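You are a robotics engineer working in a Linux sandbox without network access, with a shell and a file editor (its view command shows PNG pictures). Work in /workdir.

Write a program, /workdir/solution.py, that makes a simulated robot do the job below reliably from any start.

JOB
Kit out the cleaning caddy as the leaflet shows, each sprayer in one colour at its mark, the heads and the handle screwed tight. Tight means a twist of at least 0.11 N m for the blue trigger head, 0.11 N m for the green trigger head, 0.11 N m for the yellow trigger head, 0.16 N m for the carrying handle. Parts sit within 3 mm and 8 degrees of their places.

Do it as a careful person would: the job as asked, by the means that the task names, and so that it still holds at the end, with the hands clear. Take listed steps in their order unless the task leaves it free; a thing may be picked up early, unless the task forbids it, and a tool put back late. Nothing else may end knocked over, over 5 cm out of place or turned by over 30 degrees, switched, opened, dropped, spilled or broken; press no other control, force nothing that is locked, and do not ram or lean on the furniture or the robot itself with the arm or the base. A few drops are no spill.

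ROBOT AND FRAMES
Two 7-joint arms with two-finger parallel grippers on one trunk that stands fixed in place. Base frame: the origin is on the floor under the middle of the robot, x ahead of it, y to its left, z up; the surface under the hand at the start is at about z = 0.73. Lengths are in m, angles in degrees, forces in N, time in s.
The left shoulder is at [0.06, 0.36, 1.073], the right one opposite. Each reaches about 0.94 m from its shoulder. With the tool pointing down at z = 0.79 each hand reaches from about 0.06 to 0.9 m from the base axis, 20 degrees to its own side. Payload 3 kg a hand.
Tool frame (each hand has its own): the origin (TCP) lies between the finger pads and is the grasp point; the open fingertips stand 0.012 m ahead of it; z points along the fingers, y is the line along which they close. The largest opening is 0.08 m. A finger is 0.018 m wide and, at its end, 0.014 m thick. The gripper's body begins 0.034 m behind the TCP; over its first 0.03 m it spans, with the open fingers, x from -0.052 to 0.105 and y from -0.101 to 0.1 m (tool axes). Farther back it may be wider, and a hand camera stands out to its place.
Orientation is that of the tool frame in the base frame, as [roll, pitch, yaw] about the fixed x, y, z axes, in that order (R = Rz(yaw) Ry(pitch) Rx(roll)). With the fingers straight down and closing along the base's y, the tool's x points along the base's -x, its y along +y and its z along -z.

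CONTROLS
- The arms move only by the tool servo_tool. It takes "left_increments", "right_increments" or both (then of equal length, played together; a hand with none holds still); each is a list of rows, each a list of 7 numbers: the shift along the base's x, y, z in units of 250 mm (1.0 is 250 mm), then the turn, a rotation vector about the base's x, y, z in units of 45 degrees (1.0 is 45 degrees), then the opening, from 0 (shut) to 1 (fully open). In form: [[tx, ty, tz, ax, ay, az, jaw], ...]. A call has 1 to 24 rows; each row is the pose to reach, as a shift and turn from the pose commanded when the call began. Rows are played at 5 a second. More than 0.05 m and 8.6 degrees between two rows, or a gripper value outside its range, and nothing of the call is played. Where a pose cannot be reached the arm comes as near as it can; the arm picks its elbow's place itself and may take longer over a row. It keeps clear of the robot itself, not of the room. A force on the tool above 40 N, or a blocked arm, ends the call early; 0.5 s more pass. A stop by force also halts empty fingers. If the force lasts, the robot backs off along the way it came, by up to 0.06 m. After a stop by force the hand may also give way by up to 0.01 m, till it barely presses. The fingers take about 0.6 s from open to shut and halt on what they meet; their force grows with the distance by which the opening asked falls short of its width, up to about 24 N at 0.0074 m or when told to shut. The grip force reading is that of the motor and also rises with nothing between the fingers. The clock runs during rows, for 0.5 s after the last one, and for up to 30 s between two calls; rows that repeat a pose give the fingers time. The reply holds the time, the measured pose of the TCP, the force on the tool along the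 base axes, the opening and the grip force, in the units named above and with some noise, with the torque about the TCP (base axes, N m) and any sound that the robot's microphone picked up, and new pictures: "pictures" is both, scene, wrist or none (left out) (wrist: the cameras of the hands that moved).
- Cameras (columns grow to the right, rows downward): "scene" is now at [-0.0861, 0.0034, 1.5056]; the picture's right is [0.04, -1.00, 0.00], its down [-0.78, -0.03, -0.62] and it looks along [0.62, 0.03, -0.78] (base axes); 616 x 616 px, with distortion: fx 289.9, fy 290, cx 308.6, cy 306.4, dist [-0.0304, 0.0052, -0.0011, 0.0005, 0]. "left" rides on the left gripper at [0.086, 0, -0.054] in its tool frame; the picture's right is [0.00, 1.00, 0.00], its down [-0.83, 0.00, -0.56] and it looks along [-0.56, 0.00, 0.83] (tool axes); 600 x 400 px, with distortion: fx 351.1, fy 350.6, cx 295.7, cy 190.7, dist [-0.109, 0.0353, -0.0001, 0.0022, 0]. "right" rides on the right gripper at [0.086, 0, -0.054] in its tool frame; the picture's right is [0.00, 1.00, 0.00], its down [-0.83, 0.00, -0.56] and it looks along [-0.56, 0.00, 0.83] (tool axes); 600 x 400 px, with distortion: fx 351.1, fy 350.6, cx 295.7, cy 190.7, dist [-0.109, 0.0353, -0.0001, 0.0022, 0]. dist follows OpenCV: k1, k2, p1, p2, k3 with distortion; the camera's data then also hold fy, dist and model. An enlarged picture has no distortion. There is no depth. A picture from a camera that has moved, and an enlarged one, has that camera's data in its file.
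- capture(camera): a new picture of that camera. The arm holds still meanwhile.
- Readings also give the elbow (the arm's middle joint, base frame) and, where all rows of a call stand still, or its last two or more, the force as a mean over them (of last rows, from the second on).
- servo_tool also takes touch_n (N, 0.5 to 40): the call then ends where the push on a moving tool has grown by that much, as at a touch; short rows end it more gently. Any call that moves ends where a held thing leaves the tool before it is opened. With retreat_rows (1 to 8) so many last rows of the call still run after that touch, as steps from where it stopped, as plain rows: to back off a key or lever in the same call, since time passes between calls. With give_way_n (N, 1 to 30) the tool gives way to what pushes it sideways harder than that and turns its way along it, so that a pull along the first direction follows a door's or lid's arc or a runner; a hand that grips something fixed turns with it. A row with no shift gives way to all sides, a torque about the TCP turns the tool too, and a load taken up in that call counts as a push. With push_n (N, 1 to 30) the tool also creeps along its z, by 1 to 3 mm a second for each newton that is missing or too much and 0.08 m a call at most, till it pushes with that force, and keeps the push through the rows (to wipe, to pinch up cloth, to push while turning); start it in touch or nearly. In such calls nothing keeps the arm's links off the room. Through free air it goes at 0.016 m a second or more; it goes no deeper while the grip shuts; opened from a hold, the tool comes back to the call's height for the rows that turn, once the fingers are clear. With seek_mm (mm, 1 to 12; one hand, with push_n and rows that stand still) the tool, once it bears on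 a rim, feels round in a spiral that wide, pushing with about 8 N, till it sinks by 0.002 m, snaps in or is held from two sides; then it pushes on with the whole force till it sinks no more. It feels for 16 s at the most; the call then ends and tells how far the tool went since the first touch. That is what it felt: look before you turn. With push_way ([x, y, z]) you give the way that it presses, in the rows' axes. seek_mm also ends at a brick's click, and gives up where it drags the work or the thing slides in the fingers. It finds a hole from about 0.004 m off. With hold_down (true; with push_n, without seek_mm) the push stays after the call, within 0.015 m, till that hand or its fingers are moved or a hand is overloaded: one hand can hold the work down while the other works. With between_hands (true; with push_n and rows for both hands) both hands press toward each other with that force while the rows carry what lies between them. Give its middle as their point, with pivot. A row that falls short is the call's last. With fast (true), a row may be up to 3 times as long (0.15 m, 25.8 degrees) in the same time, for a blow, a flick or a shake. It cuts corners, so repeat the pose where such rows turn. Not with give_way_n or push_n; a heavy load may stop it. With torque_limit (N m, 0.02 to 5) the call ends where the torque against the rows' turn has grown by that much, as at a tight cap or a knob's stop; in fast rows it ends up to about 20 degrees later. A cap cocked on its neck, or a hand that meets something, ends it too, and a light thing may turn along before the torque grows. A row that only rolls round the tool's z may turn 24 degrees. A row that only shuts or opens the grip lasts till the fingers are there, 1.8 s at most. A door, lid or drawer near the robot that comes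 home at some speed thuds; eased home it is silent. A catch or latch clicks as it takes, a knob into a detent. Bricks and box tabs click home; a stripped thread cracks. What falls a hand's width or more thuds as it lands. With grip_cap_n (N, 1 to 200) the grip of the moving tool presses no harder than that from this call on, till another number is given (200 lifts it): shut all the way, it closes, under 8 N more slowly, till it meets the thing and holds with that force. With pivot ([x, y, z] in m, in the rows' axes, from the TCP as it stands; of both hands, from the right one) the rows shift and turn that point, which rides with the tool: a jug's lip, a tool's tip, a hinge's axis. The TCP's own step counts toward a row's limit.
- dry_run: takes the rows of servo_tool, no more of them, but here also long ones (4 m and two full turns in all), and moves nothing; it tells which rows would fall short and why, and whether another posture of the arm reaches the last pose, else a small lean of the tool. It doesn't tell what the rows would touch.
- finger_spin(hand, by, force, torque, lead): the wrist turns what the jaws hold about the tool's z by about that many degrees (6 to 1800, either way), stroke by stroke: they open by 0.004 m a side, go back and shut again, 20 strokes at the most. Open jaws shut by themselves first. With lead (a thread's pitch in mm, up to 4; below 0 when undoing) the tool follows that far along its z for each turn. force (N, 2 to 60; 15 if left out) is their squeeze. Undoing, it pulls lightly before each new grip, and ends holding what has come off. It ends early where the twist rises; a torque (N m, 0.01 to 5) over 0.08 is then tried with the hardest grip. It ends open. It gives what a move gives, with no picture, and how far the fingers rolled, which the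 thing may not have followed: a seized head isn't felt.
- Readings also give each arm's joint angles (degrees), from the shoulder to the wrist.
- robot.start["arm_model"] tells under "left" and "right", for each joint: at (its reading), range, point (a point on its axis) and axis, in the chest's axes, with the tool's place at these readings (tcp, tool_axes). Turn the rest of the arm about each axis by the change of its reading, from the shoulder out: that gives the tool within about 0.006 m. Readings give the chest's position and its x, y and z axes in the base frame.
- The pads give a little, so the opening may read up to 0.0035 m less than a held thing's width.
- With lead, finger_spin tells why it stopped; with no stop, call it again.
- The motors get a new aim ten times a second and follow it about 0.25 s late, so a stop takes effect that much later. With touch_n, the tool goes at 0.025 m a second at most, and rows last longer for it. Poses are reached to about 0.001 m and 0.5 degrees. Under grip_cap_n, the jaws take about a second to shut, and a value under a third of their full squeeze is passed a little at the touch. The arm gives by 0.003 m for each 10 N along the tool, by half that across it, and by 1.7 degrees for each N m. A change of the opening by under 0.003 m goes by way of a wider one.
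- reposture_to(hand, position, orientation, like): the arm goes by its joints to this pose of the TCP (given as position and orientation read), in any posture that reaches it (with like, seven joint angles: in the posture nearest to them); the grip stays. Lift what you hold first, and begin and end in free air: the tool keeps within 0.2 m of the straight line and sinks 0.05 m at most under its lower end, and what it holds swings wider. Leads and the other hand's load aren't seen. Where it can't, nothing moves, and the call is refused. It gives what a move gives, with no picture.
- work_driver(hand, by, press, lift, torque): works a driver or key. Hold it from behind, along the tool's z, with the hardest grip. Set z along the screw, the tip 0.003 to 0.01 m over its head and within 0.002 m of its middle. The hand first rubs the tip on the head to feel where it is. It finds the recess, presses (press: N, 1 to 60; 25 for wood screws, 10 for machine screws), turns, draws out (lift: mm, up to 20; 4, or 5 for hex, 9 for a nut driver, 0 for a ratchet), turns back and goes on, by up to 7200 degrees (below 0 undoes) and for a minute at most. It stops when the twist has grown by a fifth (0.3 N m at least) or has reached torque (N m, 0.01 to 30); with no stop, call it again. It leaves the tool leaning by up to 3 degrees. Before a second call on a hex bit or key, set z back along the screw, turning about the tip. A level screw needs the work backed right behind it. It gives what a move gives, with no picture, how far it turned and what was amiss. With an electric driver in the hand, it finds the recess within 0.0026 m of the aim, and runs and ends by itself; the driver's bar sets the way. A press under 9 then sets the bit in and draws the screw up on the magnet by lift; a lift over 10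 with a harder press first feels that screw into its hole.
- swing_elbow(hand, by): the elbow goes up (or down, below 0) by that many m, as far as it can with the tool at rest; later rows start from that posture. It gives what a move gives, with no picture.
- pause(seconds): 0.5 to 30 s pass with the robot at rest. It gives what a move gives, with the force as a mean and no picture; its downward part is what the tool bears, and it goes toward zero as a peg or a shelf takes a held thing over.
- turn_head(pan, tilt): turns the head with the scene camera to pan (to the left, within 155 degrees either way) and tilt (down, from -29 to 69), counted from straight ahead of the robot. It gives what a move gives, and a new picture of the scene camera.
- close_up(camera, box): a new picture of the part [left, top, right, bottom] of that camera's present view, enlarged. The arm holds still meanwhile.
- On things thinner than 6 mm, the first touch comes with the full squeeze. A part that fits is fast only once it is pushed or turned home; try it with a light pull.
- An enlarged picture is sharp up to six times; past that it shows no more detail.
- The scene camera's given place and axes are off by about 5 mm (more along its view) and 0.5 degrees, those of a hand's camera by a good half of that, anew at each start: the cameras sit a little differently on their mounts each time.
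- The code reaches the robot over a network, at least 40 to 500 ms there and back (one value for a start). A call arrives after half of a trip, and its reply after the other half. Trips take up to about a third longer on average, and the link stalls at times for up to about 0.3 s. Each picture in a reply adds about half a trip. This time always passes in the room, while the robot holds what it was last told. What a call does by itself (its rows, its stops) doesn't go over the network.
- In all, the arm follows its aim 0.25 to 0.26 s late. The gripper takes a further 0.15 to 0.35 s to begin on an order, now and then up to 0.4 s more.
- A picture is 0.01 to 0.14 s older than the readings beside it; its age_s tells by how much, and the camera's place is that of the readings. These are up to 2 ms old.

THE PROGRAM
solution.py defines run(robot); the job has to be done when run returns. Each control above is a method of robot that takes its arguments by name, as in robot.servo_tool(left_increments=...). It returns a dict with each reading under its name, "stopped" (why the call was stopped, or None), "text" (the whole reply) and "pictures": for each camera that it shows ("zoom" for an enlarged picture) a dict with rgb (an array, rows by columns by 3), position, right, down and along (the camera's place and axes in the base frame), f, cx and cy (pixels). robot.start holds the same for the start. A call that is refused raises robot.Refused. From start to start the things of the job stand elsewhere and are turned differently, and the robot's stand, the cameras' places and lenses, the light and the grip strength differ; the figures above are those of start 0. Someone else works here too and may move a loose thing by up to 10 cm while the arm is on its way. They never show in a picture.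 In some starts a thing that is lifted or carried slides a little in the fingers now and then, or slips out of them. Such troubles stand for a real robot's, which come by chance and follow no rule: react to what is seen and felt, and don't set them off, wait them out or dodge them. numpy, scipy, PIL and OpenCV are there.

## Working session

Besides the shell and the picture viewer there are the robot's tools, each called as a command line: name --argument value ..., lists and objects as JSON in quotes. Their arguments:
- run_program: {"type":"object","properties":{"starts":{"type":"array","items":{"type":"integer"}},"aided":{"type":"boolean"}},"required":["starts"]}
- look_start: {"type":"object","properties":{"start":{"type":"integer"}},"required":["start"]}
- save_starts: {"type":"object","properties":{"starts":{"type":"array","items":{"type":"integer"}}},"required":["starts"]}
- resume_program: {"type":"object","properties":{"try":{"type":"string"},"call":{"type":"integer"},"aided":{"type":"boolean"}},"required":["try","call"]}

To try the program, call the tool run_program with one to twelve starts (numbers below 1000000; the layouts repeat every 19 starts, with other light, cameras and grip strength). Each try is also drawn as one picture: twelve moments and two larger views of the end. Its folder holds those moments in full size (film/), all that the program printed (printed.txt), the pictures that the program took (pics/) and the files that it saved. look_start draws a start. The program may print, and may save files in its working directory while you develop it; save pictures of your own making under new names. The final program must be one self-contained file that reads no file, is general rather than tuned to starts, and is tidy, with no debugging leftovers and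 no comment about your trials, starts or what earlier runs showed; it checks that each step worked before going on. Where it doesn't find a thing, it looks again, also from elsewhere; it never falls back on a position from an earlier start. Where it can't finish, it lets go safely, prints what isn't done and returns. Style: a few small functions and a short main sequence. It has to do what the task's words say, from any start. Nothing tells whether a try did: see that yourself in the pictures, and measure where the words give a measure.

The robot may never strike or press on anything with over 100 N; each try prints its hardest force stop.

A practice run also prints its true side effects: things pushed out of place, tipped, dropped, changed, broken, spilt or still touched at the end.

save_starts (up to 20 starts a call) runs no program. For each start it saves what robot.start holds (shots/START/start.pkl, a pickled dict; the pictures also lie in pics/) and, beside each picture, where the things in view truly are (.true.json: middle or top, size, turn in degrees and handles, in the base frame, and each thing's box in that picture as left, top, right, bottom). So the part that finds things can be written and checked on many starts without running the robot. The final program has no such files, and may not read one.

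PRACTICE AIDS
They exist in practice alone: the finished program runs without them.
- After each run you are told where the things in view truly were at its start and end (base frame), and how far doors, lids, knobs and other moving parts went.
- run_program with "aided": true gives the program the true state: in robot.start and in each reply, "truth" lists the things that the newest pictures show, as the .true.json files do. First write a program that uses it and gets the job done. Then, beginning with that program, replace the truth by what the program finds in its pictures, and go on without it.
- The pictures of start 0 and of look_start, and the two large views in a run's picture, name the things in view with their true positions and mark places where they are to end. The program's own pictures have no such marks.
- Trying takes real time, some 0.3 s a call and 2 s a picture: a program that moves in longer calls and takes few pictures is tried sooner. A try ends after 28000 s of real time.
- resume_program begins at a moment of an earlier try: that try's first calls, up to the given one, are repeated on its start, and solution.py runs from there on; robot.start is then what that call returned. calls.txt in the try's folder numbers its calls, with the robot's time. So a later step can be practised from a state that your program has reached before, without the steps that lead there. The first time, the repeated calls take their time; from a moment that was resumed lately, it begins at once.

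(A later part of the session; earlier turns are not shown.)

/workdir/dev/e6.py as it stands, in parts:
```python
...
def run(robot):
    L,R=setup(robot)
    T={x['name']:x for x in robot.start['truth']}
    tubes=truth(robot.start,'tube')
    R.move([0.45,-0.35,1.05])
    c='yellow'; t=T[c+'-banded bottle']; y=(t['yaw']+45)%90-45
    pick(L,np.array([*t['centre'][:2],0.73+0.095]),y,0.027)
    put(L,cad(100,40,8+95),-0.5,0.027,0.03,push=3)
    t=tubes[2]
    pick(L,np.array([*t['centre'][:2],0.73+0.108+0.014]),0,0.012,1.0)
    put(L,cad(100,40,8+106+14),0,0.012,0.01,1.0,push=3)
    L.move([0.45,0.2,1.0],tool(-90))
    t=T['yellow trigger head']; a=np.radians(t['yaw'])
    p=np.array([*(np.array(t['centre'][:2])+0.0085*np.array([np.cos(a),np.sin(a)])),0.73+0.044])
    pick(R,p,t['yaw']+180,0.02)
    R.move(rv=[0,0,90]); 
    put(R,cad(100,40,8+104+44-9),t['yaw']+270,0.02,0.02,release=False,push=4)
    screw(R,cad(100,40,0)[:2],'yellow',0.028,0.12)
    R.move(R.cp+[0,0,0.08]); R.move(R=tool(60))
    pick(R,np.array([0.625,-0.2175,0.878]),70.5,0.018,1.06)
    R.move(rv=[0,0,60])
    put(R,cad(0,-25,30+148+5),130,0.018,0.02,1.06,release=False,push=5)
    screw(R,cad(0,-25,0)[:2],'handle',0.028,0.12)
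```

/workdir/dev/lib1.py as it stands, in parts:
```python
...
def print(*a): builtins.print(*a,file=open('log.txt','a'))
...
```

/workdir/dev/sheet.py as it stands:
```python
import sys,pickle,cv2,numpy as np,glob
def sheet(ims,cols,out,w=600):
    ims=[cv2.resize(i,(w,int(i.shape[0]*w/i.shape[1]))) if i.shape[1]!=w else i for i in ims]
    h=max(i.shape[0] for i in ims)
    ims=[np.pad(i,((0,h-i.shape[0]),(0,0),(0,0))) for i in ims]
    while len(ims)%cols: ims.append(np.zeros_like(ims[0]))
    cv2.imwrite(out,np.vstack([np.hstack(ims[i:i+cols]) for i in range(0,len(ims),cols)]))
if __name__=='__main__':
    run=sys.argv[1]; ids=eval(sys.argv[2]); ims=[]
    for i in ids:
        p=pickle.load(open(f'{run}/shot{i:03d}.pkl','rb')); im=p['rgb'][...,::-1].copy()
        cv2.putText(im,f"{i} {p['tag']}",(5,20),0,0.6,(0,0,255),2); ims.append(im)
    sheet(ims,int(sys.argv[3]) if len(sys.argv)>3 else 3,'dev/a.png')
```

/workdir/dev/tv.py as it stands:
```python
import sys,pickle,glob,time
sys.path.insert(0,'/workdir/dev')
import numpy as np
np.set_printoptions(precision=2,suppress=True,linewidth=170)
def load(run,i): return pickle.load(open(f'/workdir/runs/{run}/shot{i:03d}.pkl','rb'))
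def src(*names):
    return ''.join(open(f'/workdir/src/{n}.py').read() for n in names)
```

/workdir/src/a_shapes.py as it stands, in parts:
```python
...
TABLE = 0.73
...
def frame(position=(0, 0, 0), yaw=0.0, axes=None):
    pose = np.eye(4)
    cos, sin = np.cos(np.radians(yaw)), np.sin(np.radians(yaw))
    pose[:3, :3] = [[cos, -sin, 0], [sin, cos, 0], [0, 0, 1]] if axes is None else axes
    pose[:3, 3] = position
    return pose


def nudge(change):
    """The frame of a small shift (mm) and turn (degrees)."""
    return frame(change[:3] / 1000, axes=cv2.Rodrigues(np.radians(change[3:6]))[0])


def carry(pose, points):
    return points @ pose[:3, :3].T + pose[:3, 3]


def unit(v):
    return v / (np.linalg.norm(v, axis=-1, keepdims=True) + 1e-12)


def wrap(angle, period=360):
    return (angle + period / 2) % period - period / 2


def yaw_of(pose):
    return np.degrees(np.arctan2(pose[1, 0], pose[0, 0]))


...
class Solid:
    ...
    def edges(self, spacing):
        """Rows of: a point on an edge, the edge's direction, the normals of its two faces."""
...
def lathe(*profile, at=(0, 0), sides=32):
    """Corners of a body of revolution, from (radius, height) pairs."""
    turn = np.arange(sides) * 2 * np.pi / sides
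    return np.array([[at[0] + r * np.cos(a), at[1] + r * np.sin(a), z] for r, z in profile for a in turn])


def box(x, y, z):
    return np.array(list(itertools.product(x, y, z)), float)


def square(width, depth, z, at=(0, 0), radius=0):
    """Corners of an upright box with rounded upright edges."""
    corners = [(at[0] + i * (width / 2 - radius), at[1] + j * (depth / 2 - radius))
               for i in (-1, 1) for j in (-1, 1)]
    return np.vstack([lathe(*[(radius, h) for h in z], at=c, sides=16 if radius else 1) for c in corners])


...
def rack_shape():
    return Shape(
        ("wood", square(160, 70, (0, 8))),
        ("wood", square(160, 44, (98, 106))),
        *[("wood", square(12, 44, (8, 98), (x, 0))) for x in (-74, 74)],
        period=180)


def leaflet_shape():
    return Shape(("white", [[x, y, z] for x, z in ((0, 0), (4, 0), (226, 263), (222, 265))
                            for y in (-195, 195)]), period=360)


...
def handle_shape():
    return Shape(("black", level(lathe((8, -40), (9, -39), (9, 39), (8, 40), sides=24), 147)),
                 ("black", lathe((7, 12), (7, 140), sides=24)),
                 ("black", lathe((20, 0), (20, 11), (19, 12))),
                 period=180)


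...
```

View /workdir/dev/a.png

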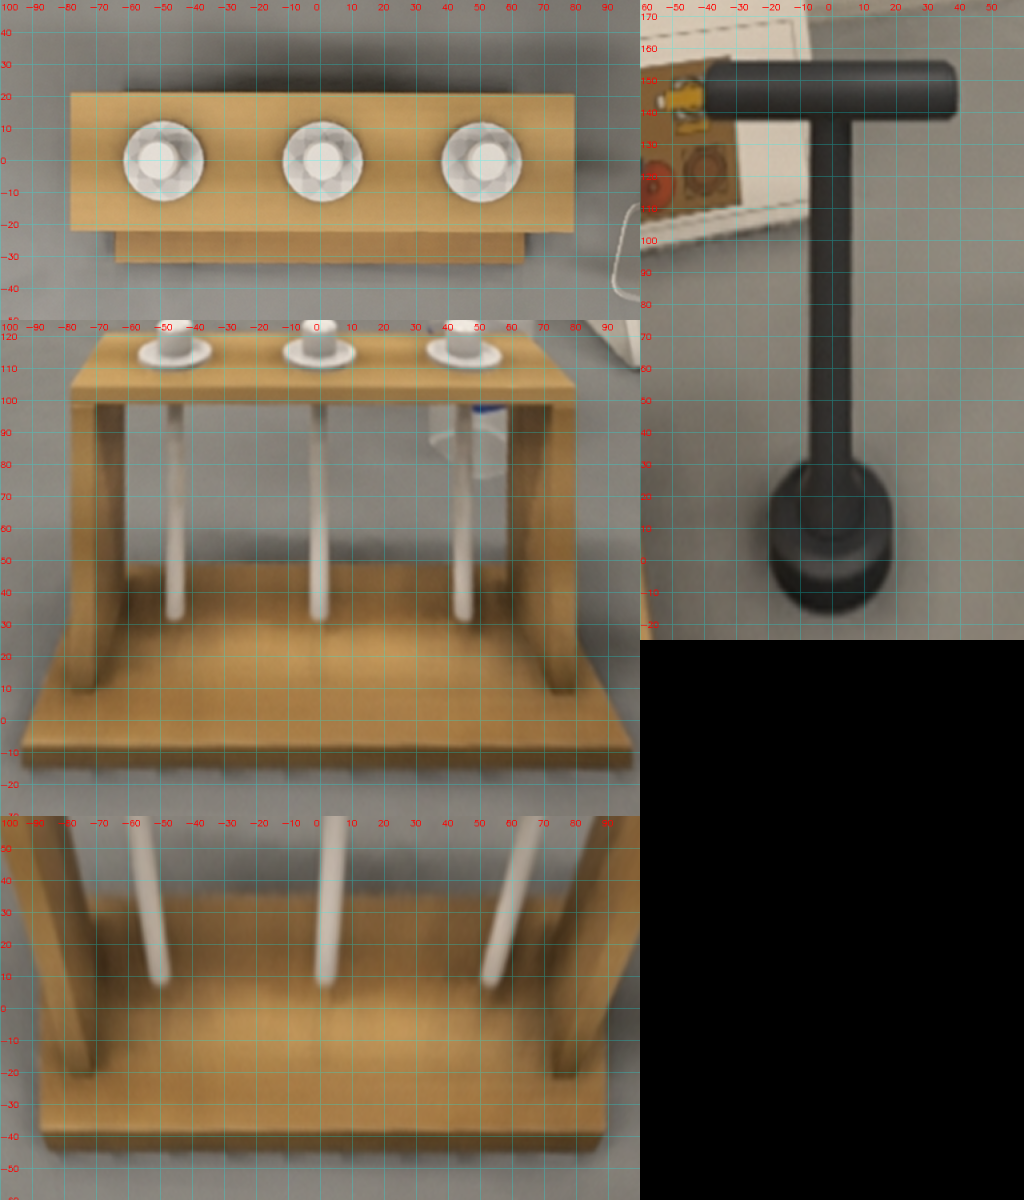

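```bash
cd /workdir && python3 - <<'E'
s=open('src/a_shapes.py').read()
s=s.replace('''square(160, 70, (0, 8))''','''square(180, 76, (0, 6))''').replace('square(160, 44, (98, 106))','square(160, 44, (100, 106))').replace('square(12, 44, (8, 98), (x, 0))) for x in (-74, 74)','square(8, 44, (6, 100), (x, 0))) for x in (-76, 76)')
s=s.replace('''((0, 0), (4, 0), (226, 263), (222, 265))
                            for y in (-195, 195)]''','''((-75, 2), (-72, 0), (78, 263), (75, 265))
                            for y in (-205, 205)]''')
s=s.replace('lathe((20, 0), (20, 11), (19, 12))','lathe((20, 0), (20, 9), (19, 10))').replace('lathe((7, 12), (7, 140), sides=24)','lathe((7, 10), (7, 140), sides=24)')
s+='''

class Thing:
    """A thing and where it is believed to be: in the room, or on what carries it."""

    def __init__(self, name, shape):
        self.name, self.shape = name, shape
        self.carrier, self.place = None, None

    @property
    def pose(self):
        return self.place if self.carrier is None else self.carrier.pose @ self.place

    @pose.setter
    def pose(self, pose):
        self.place = pose if self.carrier is None else np.linalg.inv(self.carrier.pose) @ pose

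    def rest_on(self, carrier):
        pose = self.pose
        self.carrier = carrier
        self.pose = pose

    def hides(self, eye, points):
        back = np.linalg.inv(self.pose)
        eye, points = carry(back, eye), carry(back, points)
        return np.any([s.hides(eye, points) for s in self.shape.solids if not s.flat], axis=0)
'''
open('src/a_shapes.py','w').write(s)
E
cat > src/b_vision.py <<'E'


# ---------------------------------------------------------------- seeing

def ramp(value, low, high):
    return np.clip((value - low) / (high - low), 0, 1)


def sample(image, pixels):
    pixels = pixels.astype(np.float32)
    return cv2.remap(image, pixels[..., 0], pixels[..., 1], cv2.INTER_LINEAR)


class View:
    """A picture with its camera, and how well each of its pixels fits each colour."""

    def __init__(self, picture, mount=np.zeros(7), fingers=()):
        axes = np.array([picture[k] for k in ("right", "down", "along")]).T
        self.given = frame(picture["position"], axes=Rotation.from_matrix(axes).as_matrix())
        self.mount, self.fingers = mount, list(fingers)
        self.focal = np.array([picture["f"], picture.get("fy", picture["f"])])
        self.centre = np.array([picture["cx"], picture["cy"]])
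        self.lens = picture.get("dist", np.zeros(5))
        rgb = cv2.GaussianBlur(picture["rgb"].astype(np.float32), (0, 0), 0.7)
        self.size = np.array(rgb.shape[1::-1])
        rgb /= self.table_colour(rgb)
        shade = np.log(rgb + 0.15)
        self.contrast = 2 * shade - shade.mean(2, keepdims=True)
        self.colours = self.sort_colours(rgb)

    @property
    def eye(self):
        return carry(self.given, self.mount[:3] / 1000)

    def pixels(self, points, mount=None):
        mount = self.mount if mount is None else mount
        camera = self.given @ nudge(mount)
        x, y, z = np.moveaxis((points - camera[:3, 3]) @ camera[:3, :3], -1, 0)
        z = np.maximum(z, 1e-3) / (1 + mount[6] / 100)
        x, y = np.clip(x / z, -1.6, 1.6), np.clip(y / z, -1.6, 1.6)
        k1, k2, p1, p2, _ = self.lens
        r = x * x + y * y
        bulge = 1 + r * (k1 + k2 * r) + 2 * (p1 * y + p2 * x)
        return np.stack([x * bulge + p2 * r, y * bulge + p1 * r], -1) * self.focal + self.centre

    def inside(self, pixels):
        return ((pixels > 2) & (pixels < self.size - 3)).all(-1)

    def table_colour(self, rgb):
        """The colour of the grey table top, which serves as the white balance."""
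        pixels = self.pixels(box(np.arange(0.2, 0.9, 0.01), np.arange(-0.6, 0.6, 0.01), [TABLE]))
        pixels = pixels[self.inside(pixels)].astype(int)
        seen = rgb[pixels[:, 1], pixels[:, 0]] if len(pixels) > 50 else rgb.reshape(-1, 3)[::50]
        purity = np.ptp(seen, axis=1) / (seen.max(1) + 1)
        return np.median(seen[purity <= max(0.27, np.percentile(purity, 15))], axis=0) + 1

    @staticmethod
    def sort_colours(rgb):
        hue, purity, value = cv2.split(cv2.cvtColor(rgb, cv2.COLOR_RGB2HSV))
        grey = ramp(purity, 0.3, 0.18)
        lit = ramp(value, 0.12, 0.25)
        yellow = ramp(hue, 35, 41) * ramp(hue, 70, 60) * ramp(purity, 0.35, 0.6)
        yellow *= ramp(purity + (hue - 40) / 50, 0.62, 0.78)
        return {
            "blue": ramp(abs(hue - 218), 35, 20) * ramp(purity, 0.2, 0.45) * lit,
            "green": ramp(abs(hue - 142), 50, 30) * ramp(purity, 0.15, 0.35) * lit,
            "yellow": yellow,
            "orange": ramp(abs(wrap(hue - 12)), 13, 8) * ramp(purity, 0.45, 0.65),
            "wood": ramp(abs(hue - 34), 18, 12) * ramp(purity, 0.22, 0.38) * (1 - yellow),
            "black": ramp(value, 0.7, 0.52) * ramp(purity, 0.4, 0.25),
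            "white": ramp(value, 1.0, 1.25) * grey,
            "stone": grey}

    def cover(self, thing, margin):
        """The pixels that a thing takes up."""
        mask = np.zeros(self.size[::-1], np.uint8)
        for solid in thing.shape.solids:
            points = carry(thing.pose, np.vstack([solid.corners, solid.corners.mean(0)]))
            if ((points - self.eye) @ self.given[:3, 2]).min() > 0.01:
                cv2.fillConvexPoly(mask, cv2.convexHull(self.pixels(points).round().astype(np.int32)), 1)
        return cv2.dilate(mask, np.ones((2 * margin + 1,) * 2, np.uint8)) > 0


def outline(view, thing, others):
    """The points of the thing's edges that show in this view, and the edges' directions."""
    pose = thing.pose
    points = carry(pose, thing.shape.edges[:, 0])
    along, face, other = np.moveaxis(thing.shape.edges[:, 1:] @ pose[:3, :3].T, 1, 0)
    towards = unit(view.eye - points)
    a, b = (face * towards).sum(1), (other * towards).sum(1)
    crease = (np.minimum(a, b) > 0.15) & ((face * other).sum(1) < 0.5)
    shows = ((a * b < 0) | crease) & view.inside(view.pixels(points))
    points, along, towards = points[shows], along[shows], towards[shows]
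    outwards = unit(face + other)[shows]
    for blocker in [thing, *others, *view.fingers]:
        if len(points):
            shows = ~blocker.hides(view.eye, points + 3e-4 * outwards)
            points, along, outwards = points[shows], along[shows], outwards[shows]
    return points, along


def nearest_edges(view, points, along, reach):
    """For each model point, the picture's edge within reach (px): its pixel, normal and strength."""
    pixels = view.pixels(points)
    across = unit(view.pixels(points + 1e-4 * along) - pixels)[:, ::-1] * [1, -1]
    steps = np.arange(-np.ceil(reach) - 1.5, np.ceil(reach) + 1.6, 0.5)
    lines = pixels[:, None] + steps[:, None] * across[:, None]
    sideways = across[:, None, ::-1] * [1, -1]
    profile = sum(sample(view.contrast, lines + k * sideways) for k in (-1, 0, 1)) / 3
    slope = np.linalg.norm(profile[:, 2:] - profile[:, :-2], axis=2)
    before, here, after, steps = slope[:, :-2], slope[:, 1:-1], slope[:, 2:], steps[2:-2]
    merit = np.sqrt(here) * ((here >= before) & (here > after)) * np.exp(-(steps / reach) ** 2)
    best = np.arange(len(points)), merit.argmax(1)
    bend = np.minimum(before[best] - 2 * here[best] + after[best], -1e-6)
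    offset = steps[best[1]] + 0.25 * np.clip((before[best] - after[best]) / bend, -1, 1)
    return pixels + offset[:, None] * across, across, ramp(here[best], 0.015, 0.08) * (merit[best] > 0)


STANDING = (20, 20, 0, 0, 0, 20)
REACH = (5, 3, 2, 1.2, 0.8, 0.8)


def fit(thing, views, others, slack=STANDING, about=None, reach=REACH):
    """Shift the thing until its edges lie on those in the pictures; return the share that does.

    slack tells how far (mm, degrees) it may shift and turn in the frame about; seven more values
    let the camera's mount give as well. reach tells how far (mm) an edge is sought in each round.
    """
    start, about = thing.pose, thing.pose if about is None else about
    slack = np.r_[slack, np.zeros(13 - len(slack))]
    mount, change = views[0].mount, np.zeros(13)
    free = np.eye(13)[slack > 0] * slack

    def moved(by):
        return about @ nudge(by) @ np.linalg.inv(about) @ start

    def misses(by):
        return np.concatenate([
            ((view.pixels(carry(moved(by), points), view.mount + by[6:] - change[6:]) - pixels) * across).sum(1)
            for view, points, pixels, across, _, _ in matches])

    for span in reach:
        matches = []
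        for view in views:
            points, along = outline(view, thing, others)
            if len(points) > 8:
                within = max(1.5, span / 1000 * view.focal[0] / np.linalg.norm(points.mean(0) - view.eye))
                matches.append((view, carry(np.linalg.inv(thing.pose), points),
                                *nearest_edges(view, points, along, within), np.full(len(points), within)))
        if not matches:
            thing.pose = start
            return 0.0
        strength, within = (np.concatenate([m[k] for m in matches]) for k in (4, 5))
        miss, step = misses(change), np.zeros(len(free))
        slopes = np.array([misses(change + 1e-3 * way) - miss for way in free]).T * 1e3
        for _ in range(4):
            weight = strength / (1 + (3 * (miss + slopes @ step) / within) ** 2) / within ** 2
            step = -np.linalg.solve(slopes.T @ (weight[:, None] * slopes) + np.eye(len(free)),
                                    slopes.T @ (weight * miss) + change[slack > 0] / slack[slack > 0])
        change = change + step @ free
        thing.pose = moved(change)
        if slack[6:].any():
            for view in views:
                view.mount = mount + change[6:]
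    return float(np.mean(strength * (abs(miss + slopes @ step) < 0.6 * within)))
E
cat >> dev/tv.py <<'E'
def truth_pose(t,g):
    p=np.array([*t['centre'][:2],t['foot_top_z'][0]])
    if 'head' in t['name']: p[:2]+=0.0085*np.array([np.cos(np.radians(t['yaw'])),np.sin(np.radians(t['yaw']))])
    return g['frame'](p,t['yaw'])
def shape_for(name,g,cache={}):
    if name not in cache:
        c=name.replace('-',' ').split()[0]
        for k in ('bottle','ring','head'):
            if k in name: cache[name]=g[k+'_shape'](c)
        for k in ('caddy','tube','funnel','brush','pumice','handle','rack','leaflet'):
            if k in name and name not in cache: cache[name]=g[k+'_shape']()
    return cache[name]
def true_things(start,g):
    T=json.load(open(f'/workdir/shots/{start}/pics/000_scene.true.json'))['things']; out=[]
    for t in T:
        if 'leaflet' in t['name'] or 'rack' in t['name'] or 'handle' in t['name']: continue
        x=g['Thing'](t['name'],shape_for(t['name'],g)); x.pose=truth_pose(t,g); out.append(x)
    return out
import json,cv2
def draw(p,view,things,g,s=2,flip=False):
    im=cv2.resize(p['rgb'][...,::-1],None,fx=s,fy=s,interpolation=cv2.INTER_CUBIC)
    for t in things:
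        if t.place is None: continue
        pts,_=g['outline'](view,t,[o for o in things if o is not t and o.place is not None])
        for u in view.pixels(pts): cv2.circle(im,tuple(((u+0.5)*s-0.5).round().astype(int)),0 if s<3 else 1,(255,0,255),-1)
    return im
E
python3 - <<'E'
import sys; sys.path.insert(0,'dev')
from tv import *
exec(src('a_shapes','b_vision')); g=globals()
import sheet
T=true_things(0,g)
def add(n,p,y):
    x=Thing(n,shape_for(n,g)); x.pose=frame(p,y); T.append(x)
add('rack',[0.561,0.361,0.73],-87); add('handle',[0.625,-0.2175,0.73],70.5); add('leaflet',[0.86,-0.066,0.73],-3)
ims=[]
for run,i,n in [('011_start0',14,'green trigger'),('011_start0',20,'brush'),('004_start0',25,'funnel'),('004_start0',15,'yellow-b'),('011_start0',22,'leaflet'),('004_start0',27,'handle')]:
    p=load(run,i); v=View(p); t=[x for x in T if n in x.name][0]; a=t.pose.copy()
    t0=time.process_time(); q=fit(t,[v],[o for o in T if o is not t],slack=(20,20,3,0,0,20))
    print(n,round(q,2),(t.pose-a)[:3,3]*1000,yaw_of(t.pose)-yaw_of(a),time.process_time()-t0)
    ims.append(draw(p,v,[t],g,3)); t.pose=a
sheet.sheet(ims,2,'dev/a.png',900)
E
```

```text
green trigger 0.77 [1.62 0.67 0.1 ] 2.265495874615496 0.040016720000000006
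brush 0.62 [4.34 1.24 0.37] 1.4795034430357532 0.038350059999999964
funnel 0.77 [ 5.47  0.34 -1.6 ] -2.177963615551022 0.029581372999999966
yellow-b 0.59 [ 7.43 -1.18 -3.21] -0.34029364188889133 0.037022598999999934
leaflet 0.66 [ 1.35  0.57 -2.15] -0.4007120676881457 0.02582014900000007
handle 0.74 [ 9.38  0.25 -4.72] -2.3148129030301874 0.029211942999999962
```

View /workdir/dev/a.png

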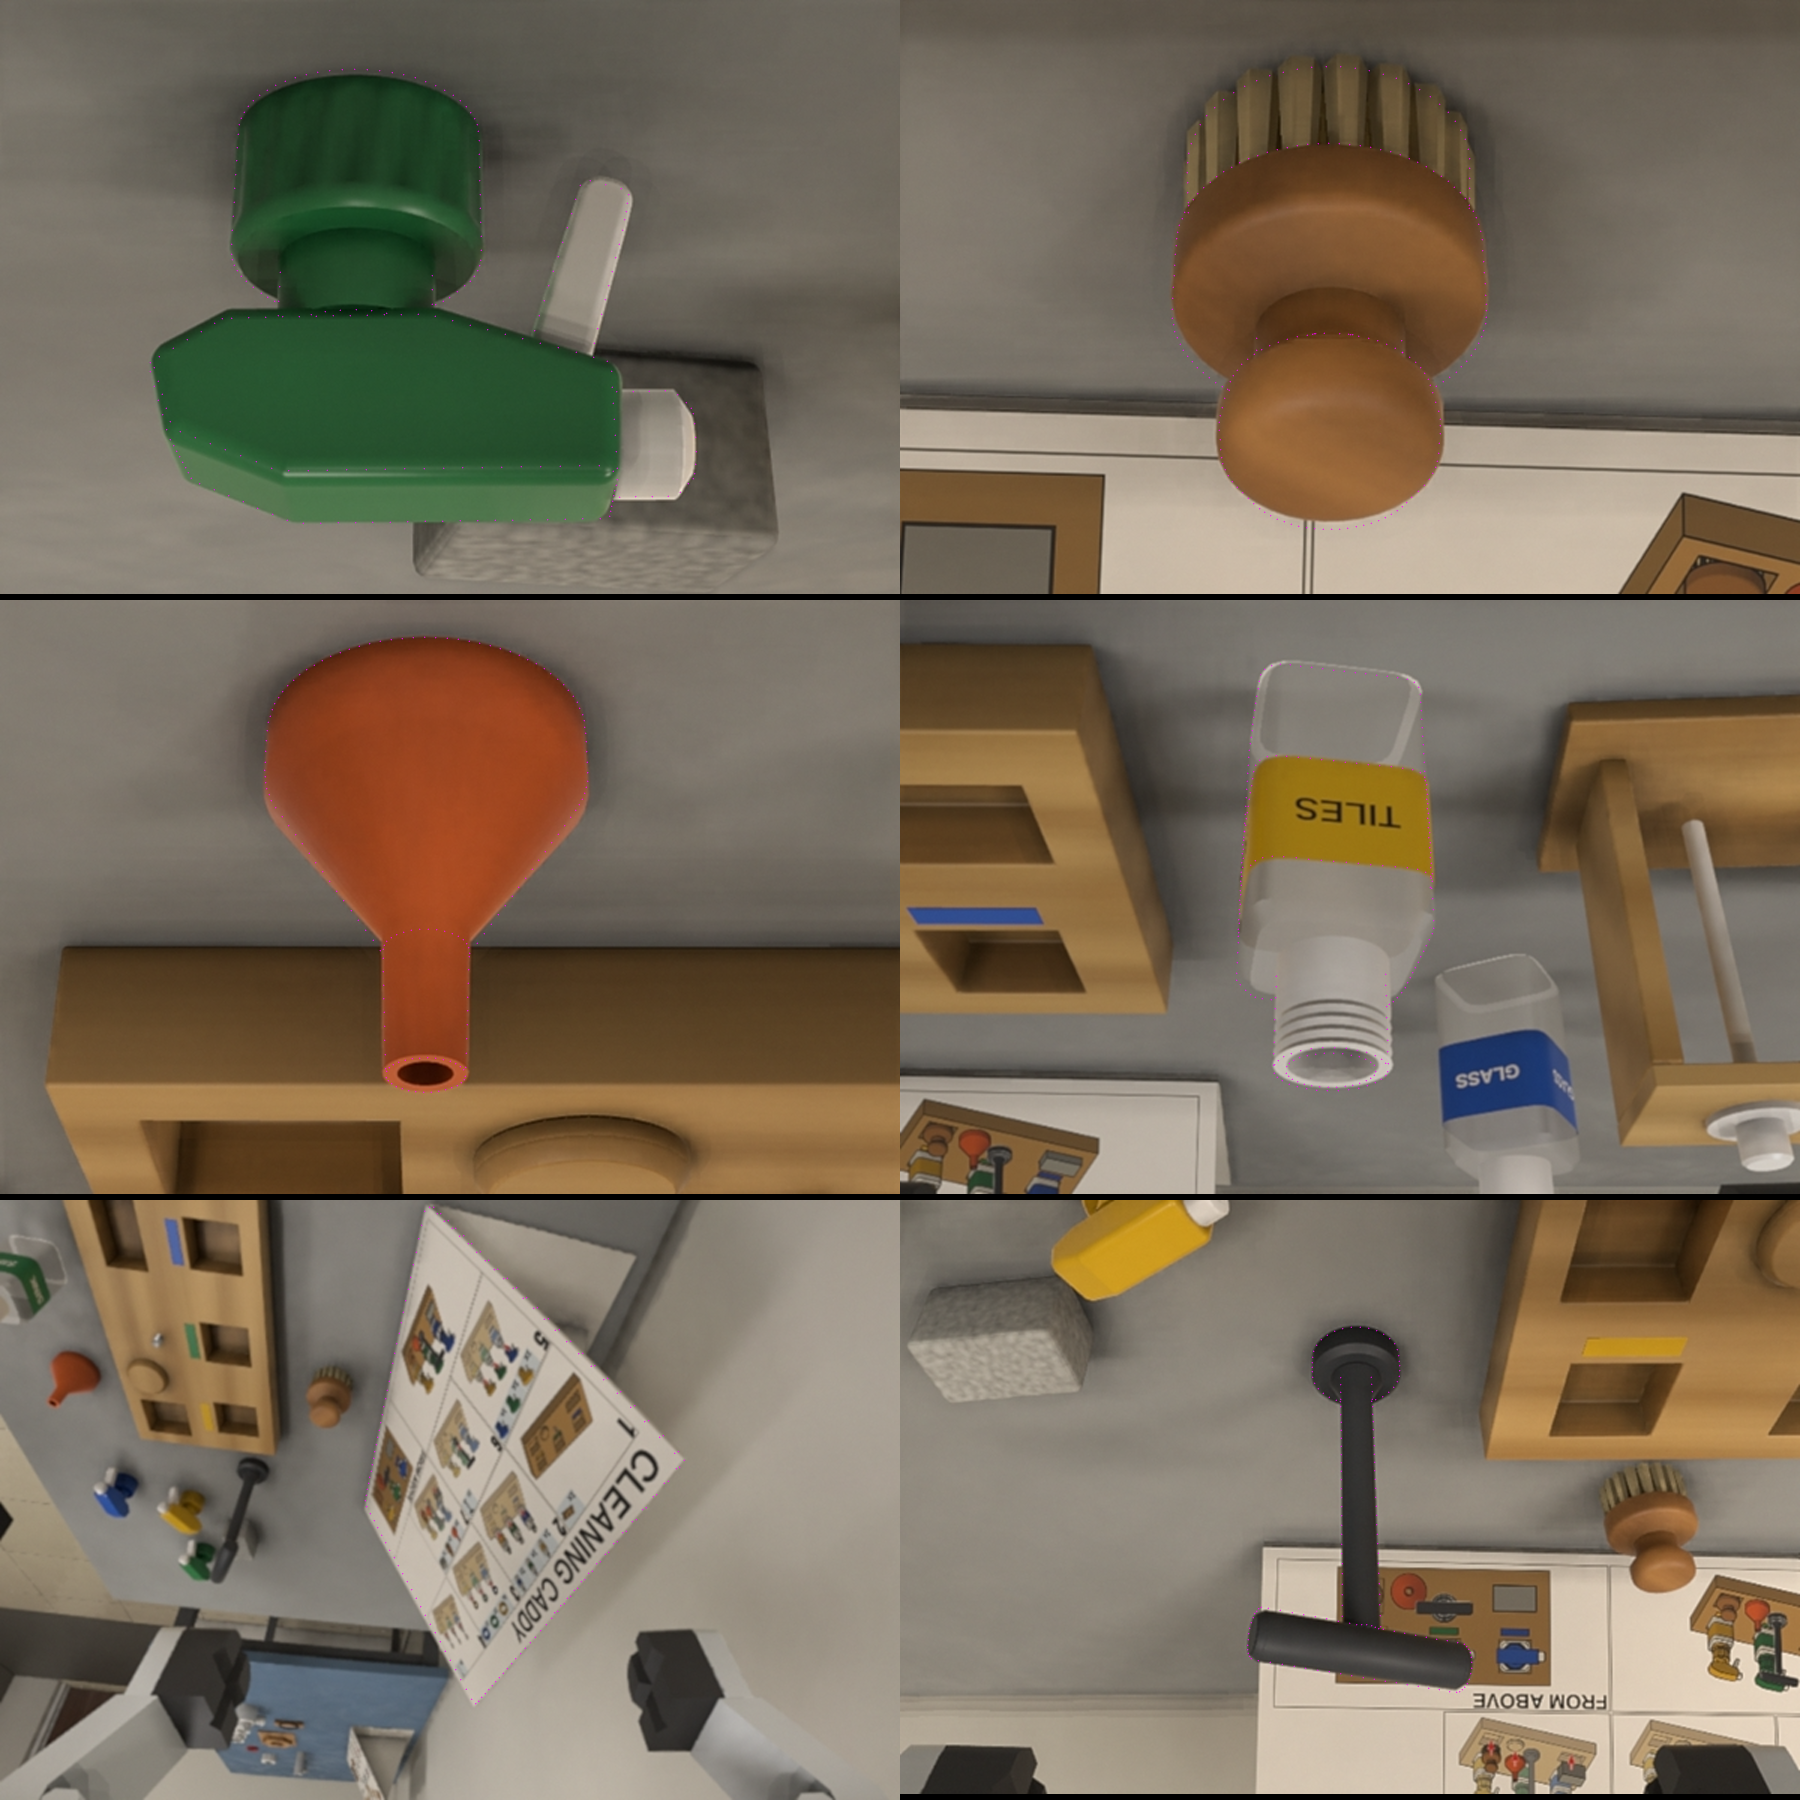

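```bash
cd /workdir && cat > dev/cls.py <<'E'
import sys; sys.path.insert(0,'dev')
from tv import *
exec(src('a_shapes','b_vision')); g=globals()
import sheet
PAL={'blue':(255,0,0),'green':(0,200,0),'yellow':(0,255,255),'orange':(0,0,255),'wood':(30,90,140),'black':(120,0,120),'white':(255,255,255)}
def paint(v):
    return np.clip(sum(v.colours[k][...,None]*np.array(c) for k,c in PAL.items()),0,255).astype(np.uint8)
if __name__=='__main__':
    ims=[]
    for s,i in eval(sys.argv[1]):
        p=load(f'011_start{s}',i); v=View(p); c=slice(0,400) if p['cam']!='scene' else slice(60,470)
        ims+=[p['rgb'][c,:,::-1].copy(),paint(v)[c]]
    sheet.sheet(ims,4,'dev/a.png',480)
E
python3 dev/cls.py "[(1,5),(2,2),(3,6),(4,3),(6,5),(7,7),(8,2),(9,6),(10,4),(11,3)]"
```

```text
(no output)
```

View /workdir/dev/a.png

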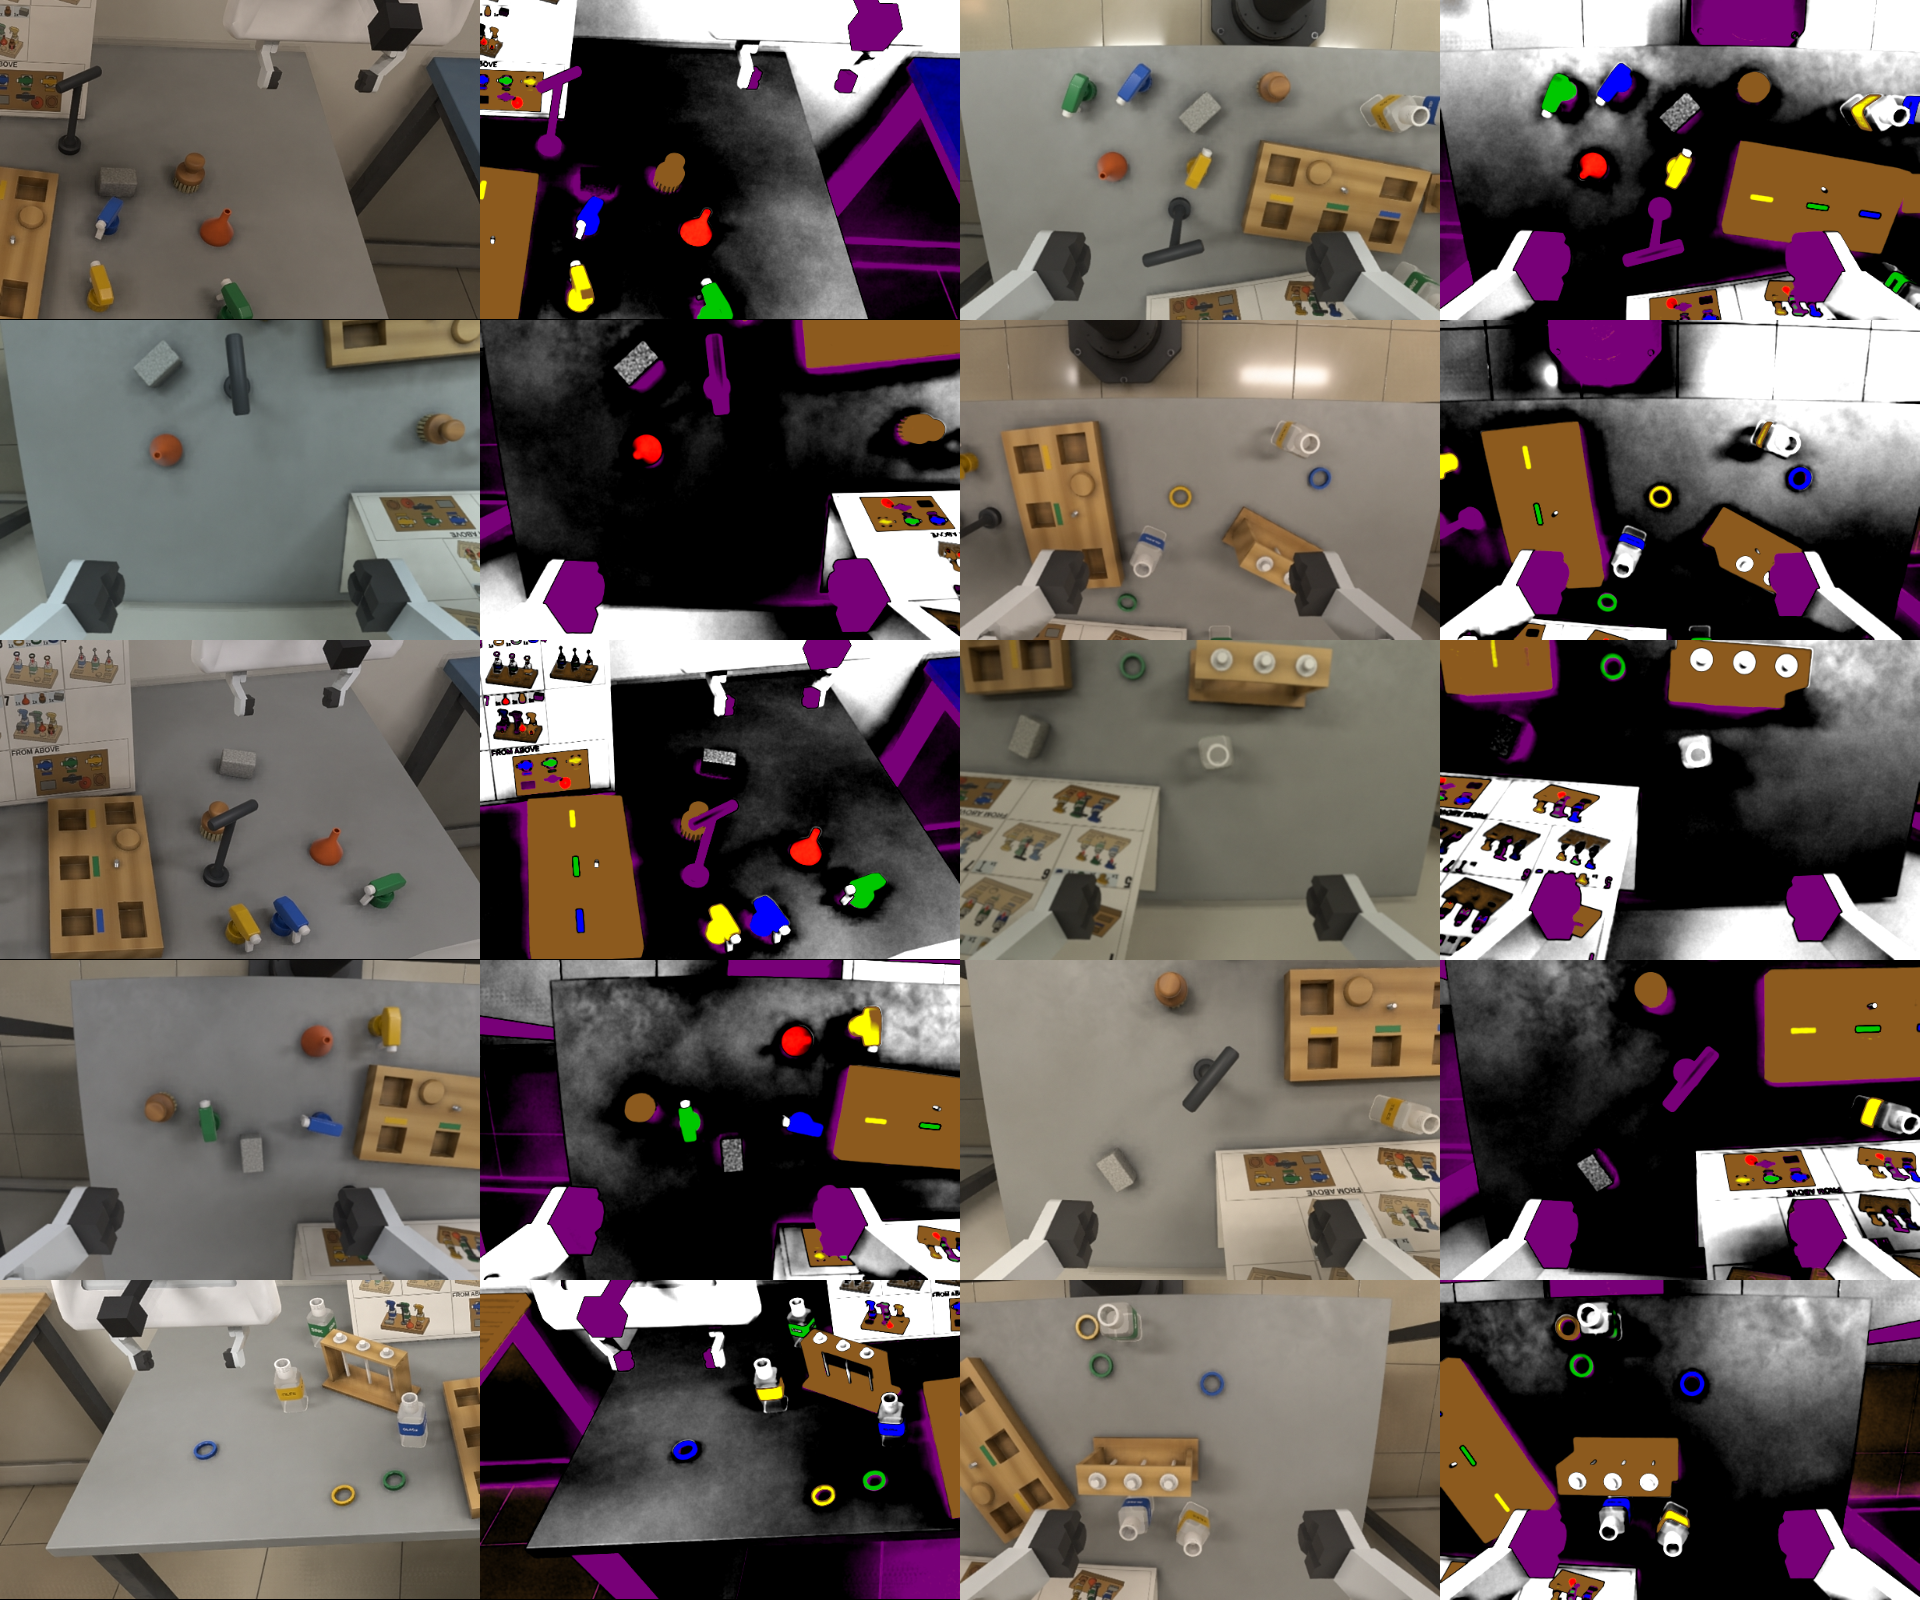

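```bash
cd /workdir && python3 - <<'E'
import sys; sys.path.insert(0,'dev')
from tv import *
exec(src('a_shapes','b_vision')); g=globals()
import sheet
rows=[];S={}
def speck(p):
    L=np.log(p['rgb'].astype(np.float32).mean(2)+10)
    d=cv2.GaussianBlur(L,(0,0),0.9)-cv2.GaussianBlur(L,(0,0),2.2)
    k=np.ones((7,7),np.uint8)
    gy,gx=np.gradient(cv2.GaussianBlur(L,(0,0),0.9)); 
    gx-=cv2.blur(gx,(9,9)); gy-=cv2.blur(gy,(9,9))
    B=lambda a:cv2.blur(a,(7,7))
    a,b,c=B(gx*gx),B(gy*gy),B(gx*gy)
    lo=(a+b)/2-np.sqrt(((a-b)/2)**2+c*c); lo=np.sqrt(np.maximum(lo,0))
    return lo/np.median(lo),np.median(lo)
for s in range(12):
    T=true_things(s,g); row=[]
    for i in (2,3,4,5,6,7):
        p=load(f'011_start{s}',i); v=View(p)
        rgb=cv2.GaussianBlur(p['rgb'].astype(np.float32),(0,0),0.7); rgb/=v.table_colour(rgb); hsv=cv2.cvtColor(rgb,cv2.COLOR_RGB2HSV)
        for t in T:
            u=v.pixels(t.pose[:3,3]+[0,0,0.02])
            if not ((u>30)&(u<v.size-30)).all(): continue
            if 'pumice' in t.name:
                sp,m=speck(p); x,y=u.astype(int)
                row.append(np.vstack([p['rgb'][y-30:y+30,x-30:x+30,::-1],np.repeat(np.clip(sp[y-30:y+30,x-30:x+30,None]*40,0,255),3,2).astype(np.uint8)]))
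            for key in('yellow-b','yellow neck','yellow trig','caddy','brush','funnel'):
                if key in t.name:
                    m=v.cover(t,0)&(hsv[...,1]>0.3)&(hsv[...,0]<70)
                    if m.sum()>20: S.setdefault(key,[]).append(np.r_[np.percentile(hsv[m][:,0],[10,50,90]),np.percentile(hsv[m][:,1],[10,50,90])])
    row=(row+[np.zeros((120,60,3),np.uint8)]*4)[:4]; rows.append(np.hstack(row))
for k,a in S.items(): a=np.array(a); print(k,len(a),'\n',np.percentile(a,[5,50,95],axis=0))
cv2.imwrite('dev/a.png',cv2.resize(np.vstack([np.hstack(rows[i:i+3]) for i in range(0,12,3)]),None,fx=2,fy=2,interpolation=cv2.INTER_NEAREST))
E
```

```text
caddy 41 
 [[31.53 33.35 34.77  0.41  0.45  0.54]
 [32.5  34.24 35.67  0.45  0.49  0.59]
 [33.11 34.77 36.45  0.48  0.52  0.63]]
yellow neck 27 
 [[40.74 42.21 42.88  0.36  0.53  0.66]
 [41.75 43.79 44.74  0.41  0.67  0.78]
 [42.88 44.5  45.61  0.43  0.72  0.87]]
funnel 28 
 [[13.56 16.33 17.5   0.44  0.69  0.75]
 [14.59 17.91 18.69  0.51  0.77  0.79]
 [16.34 18.7  19.34  0.63  0.8   0.81]]
yellow trig 27 
 [[40.54 42.87 44.65  0.46  0.74  0.8 ]
 [41.72 44.12 45.38  0.57  0.81  0.86]
 [42.98 44.94 45.82  0.67  0.84  0.92]]
yellow-b 31 
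 [[35.12 38.59 39.14  0.31  0.36  0.39]
 [39.57 41.91 42.86  0.4   0.7   0.8 ]
 [41.66 44.2  44.99  0.45  0.8   0.88]]
brush 32 
 [[24.81 27.52 28.93  0.34  0.47  0.54]
 [26.33 28.42 30.56  0.4   0.53  0.58]
 [27.59 29.04 40.56  0.44  0.56  0.62]]
```

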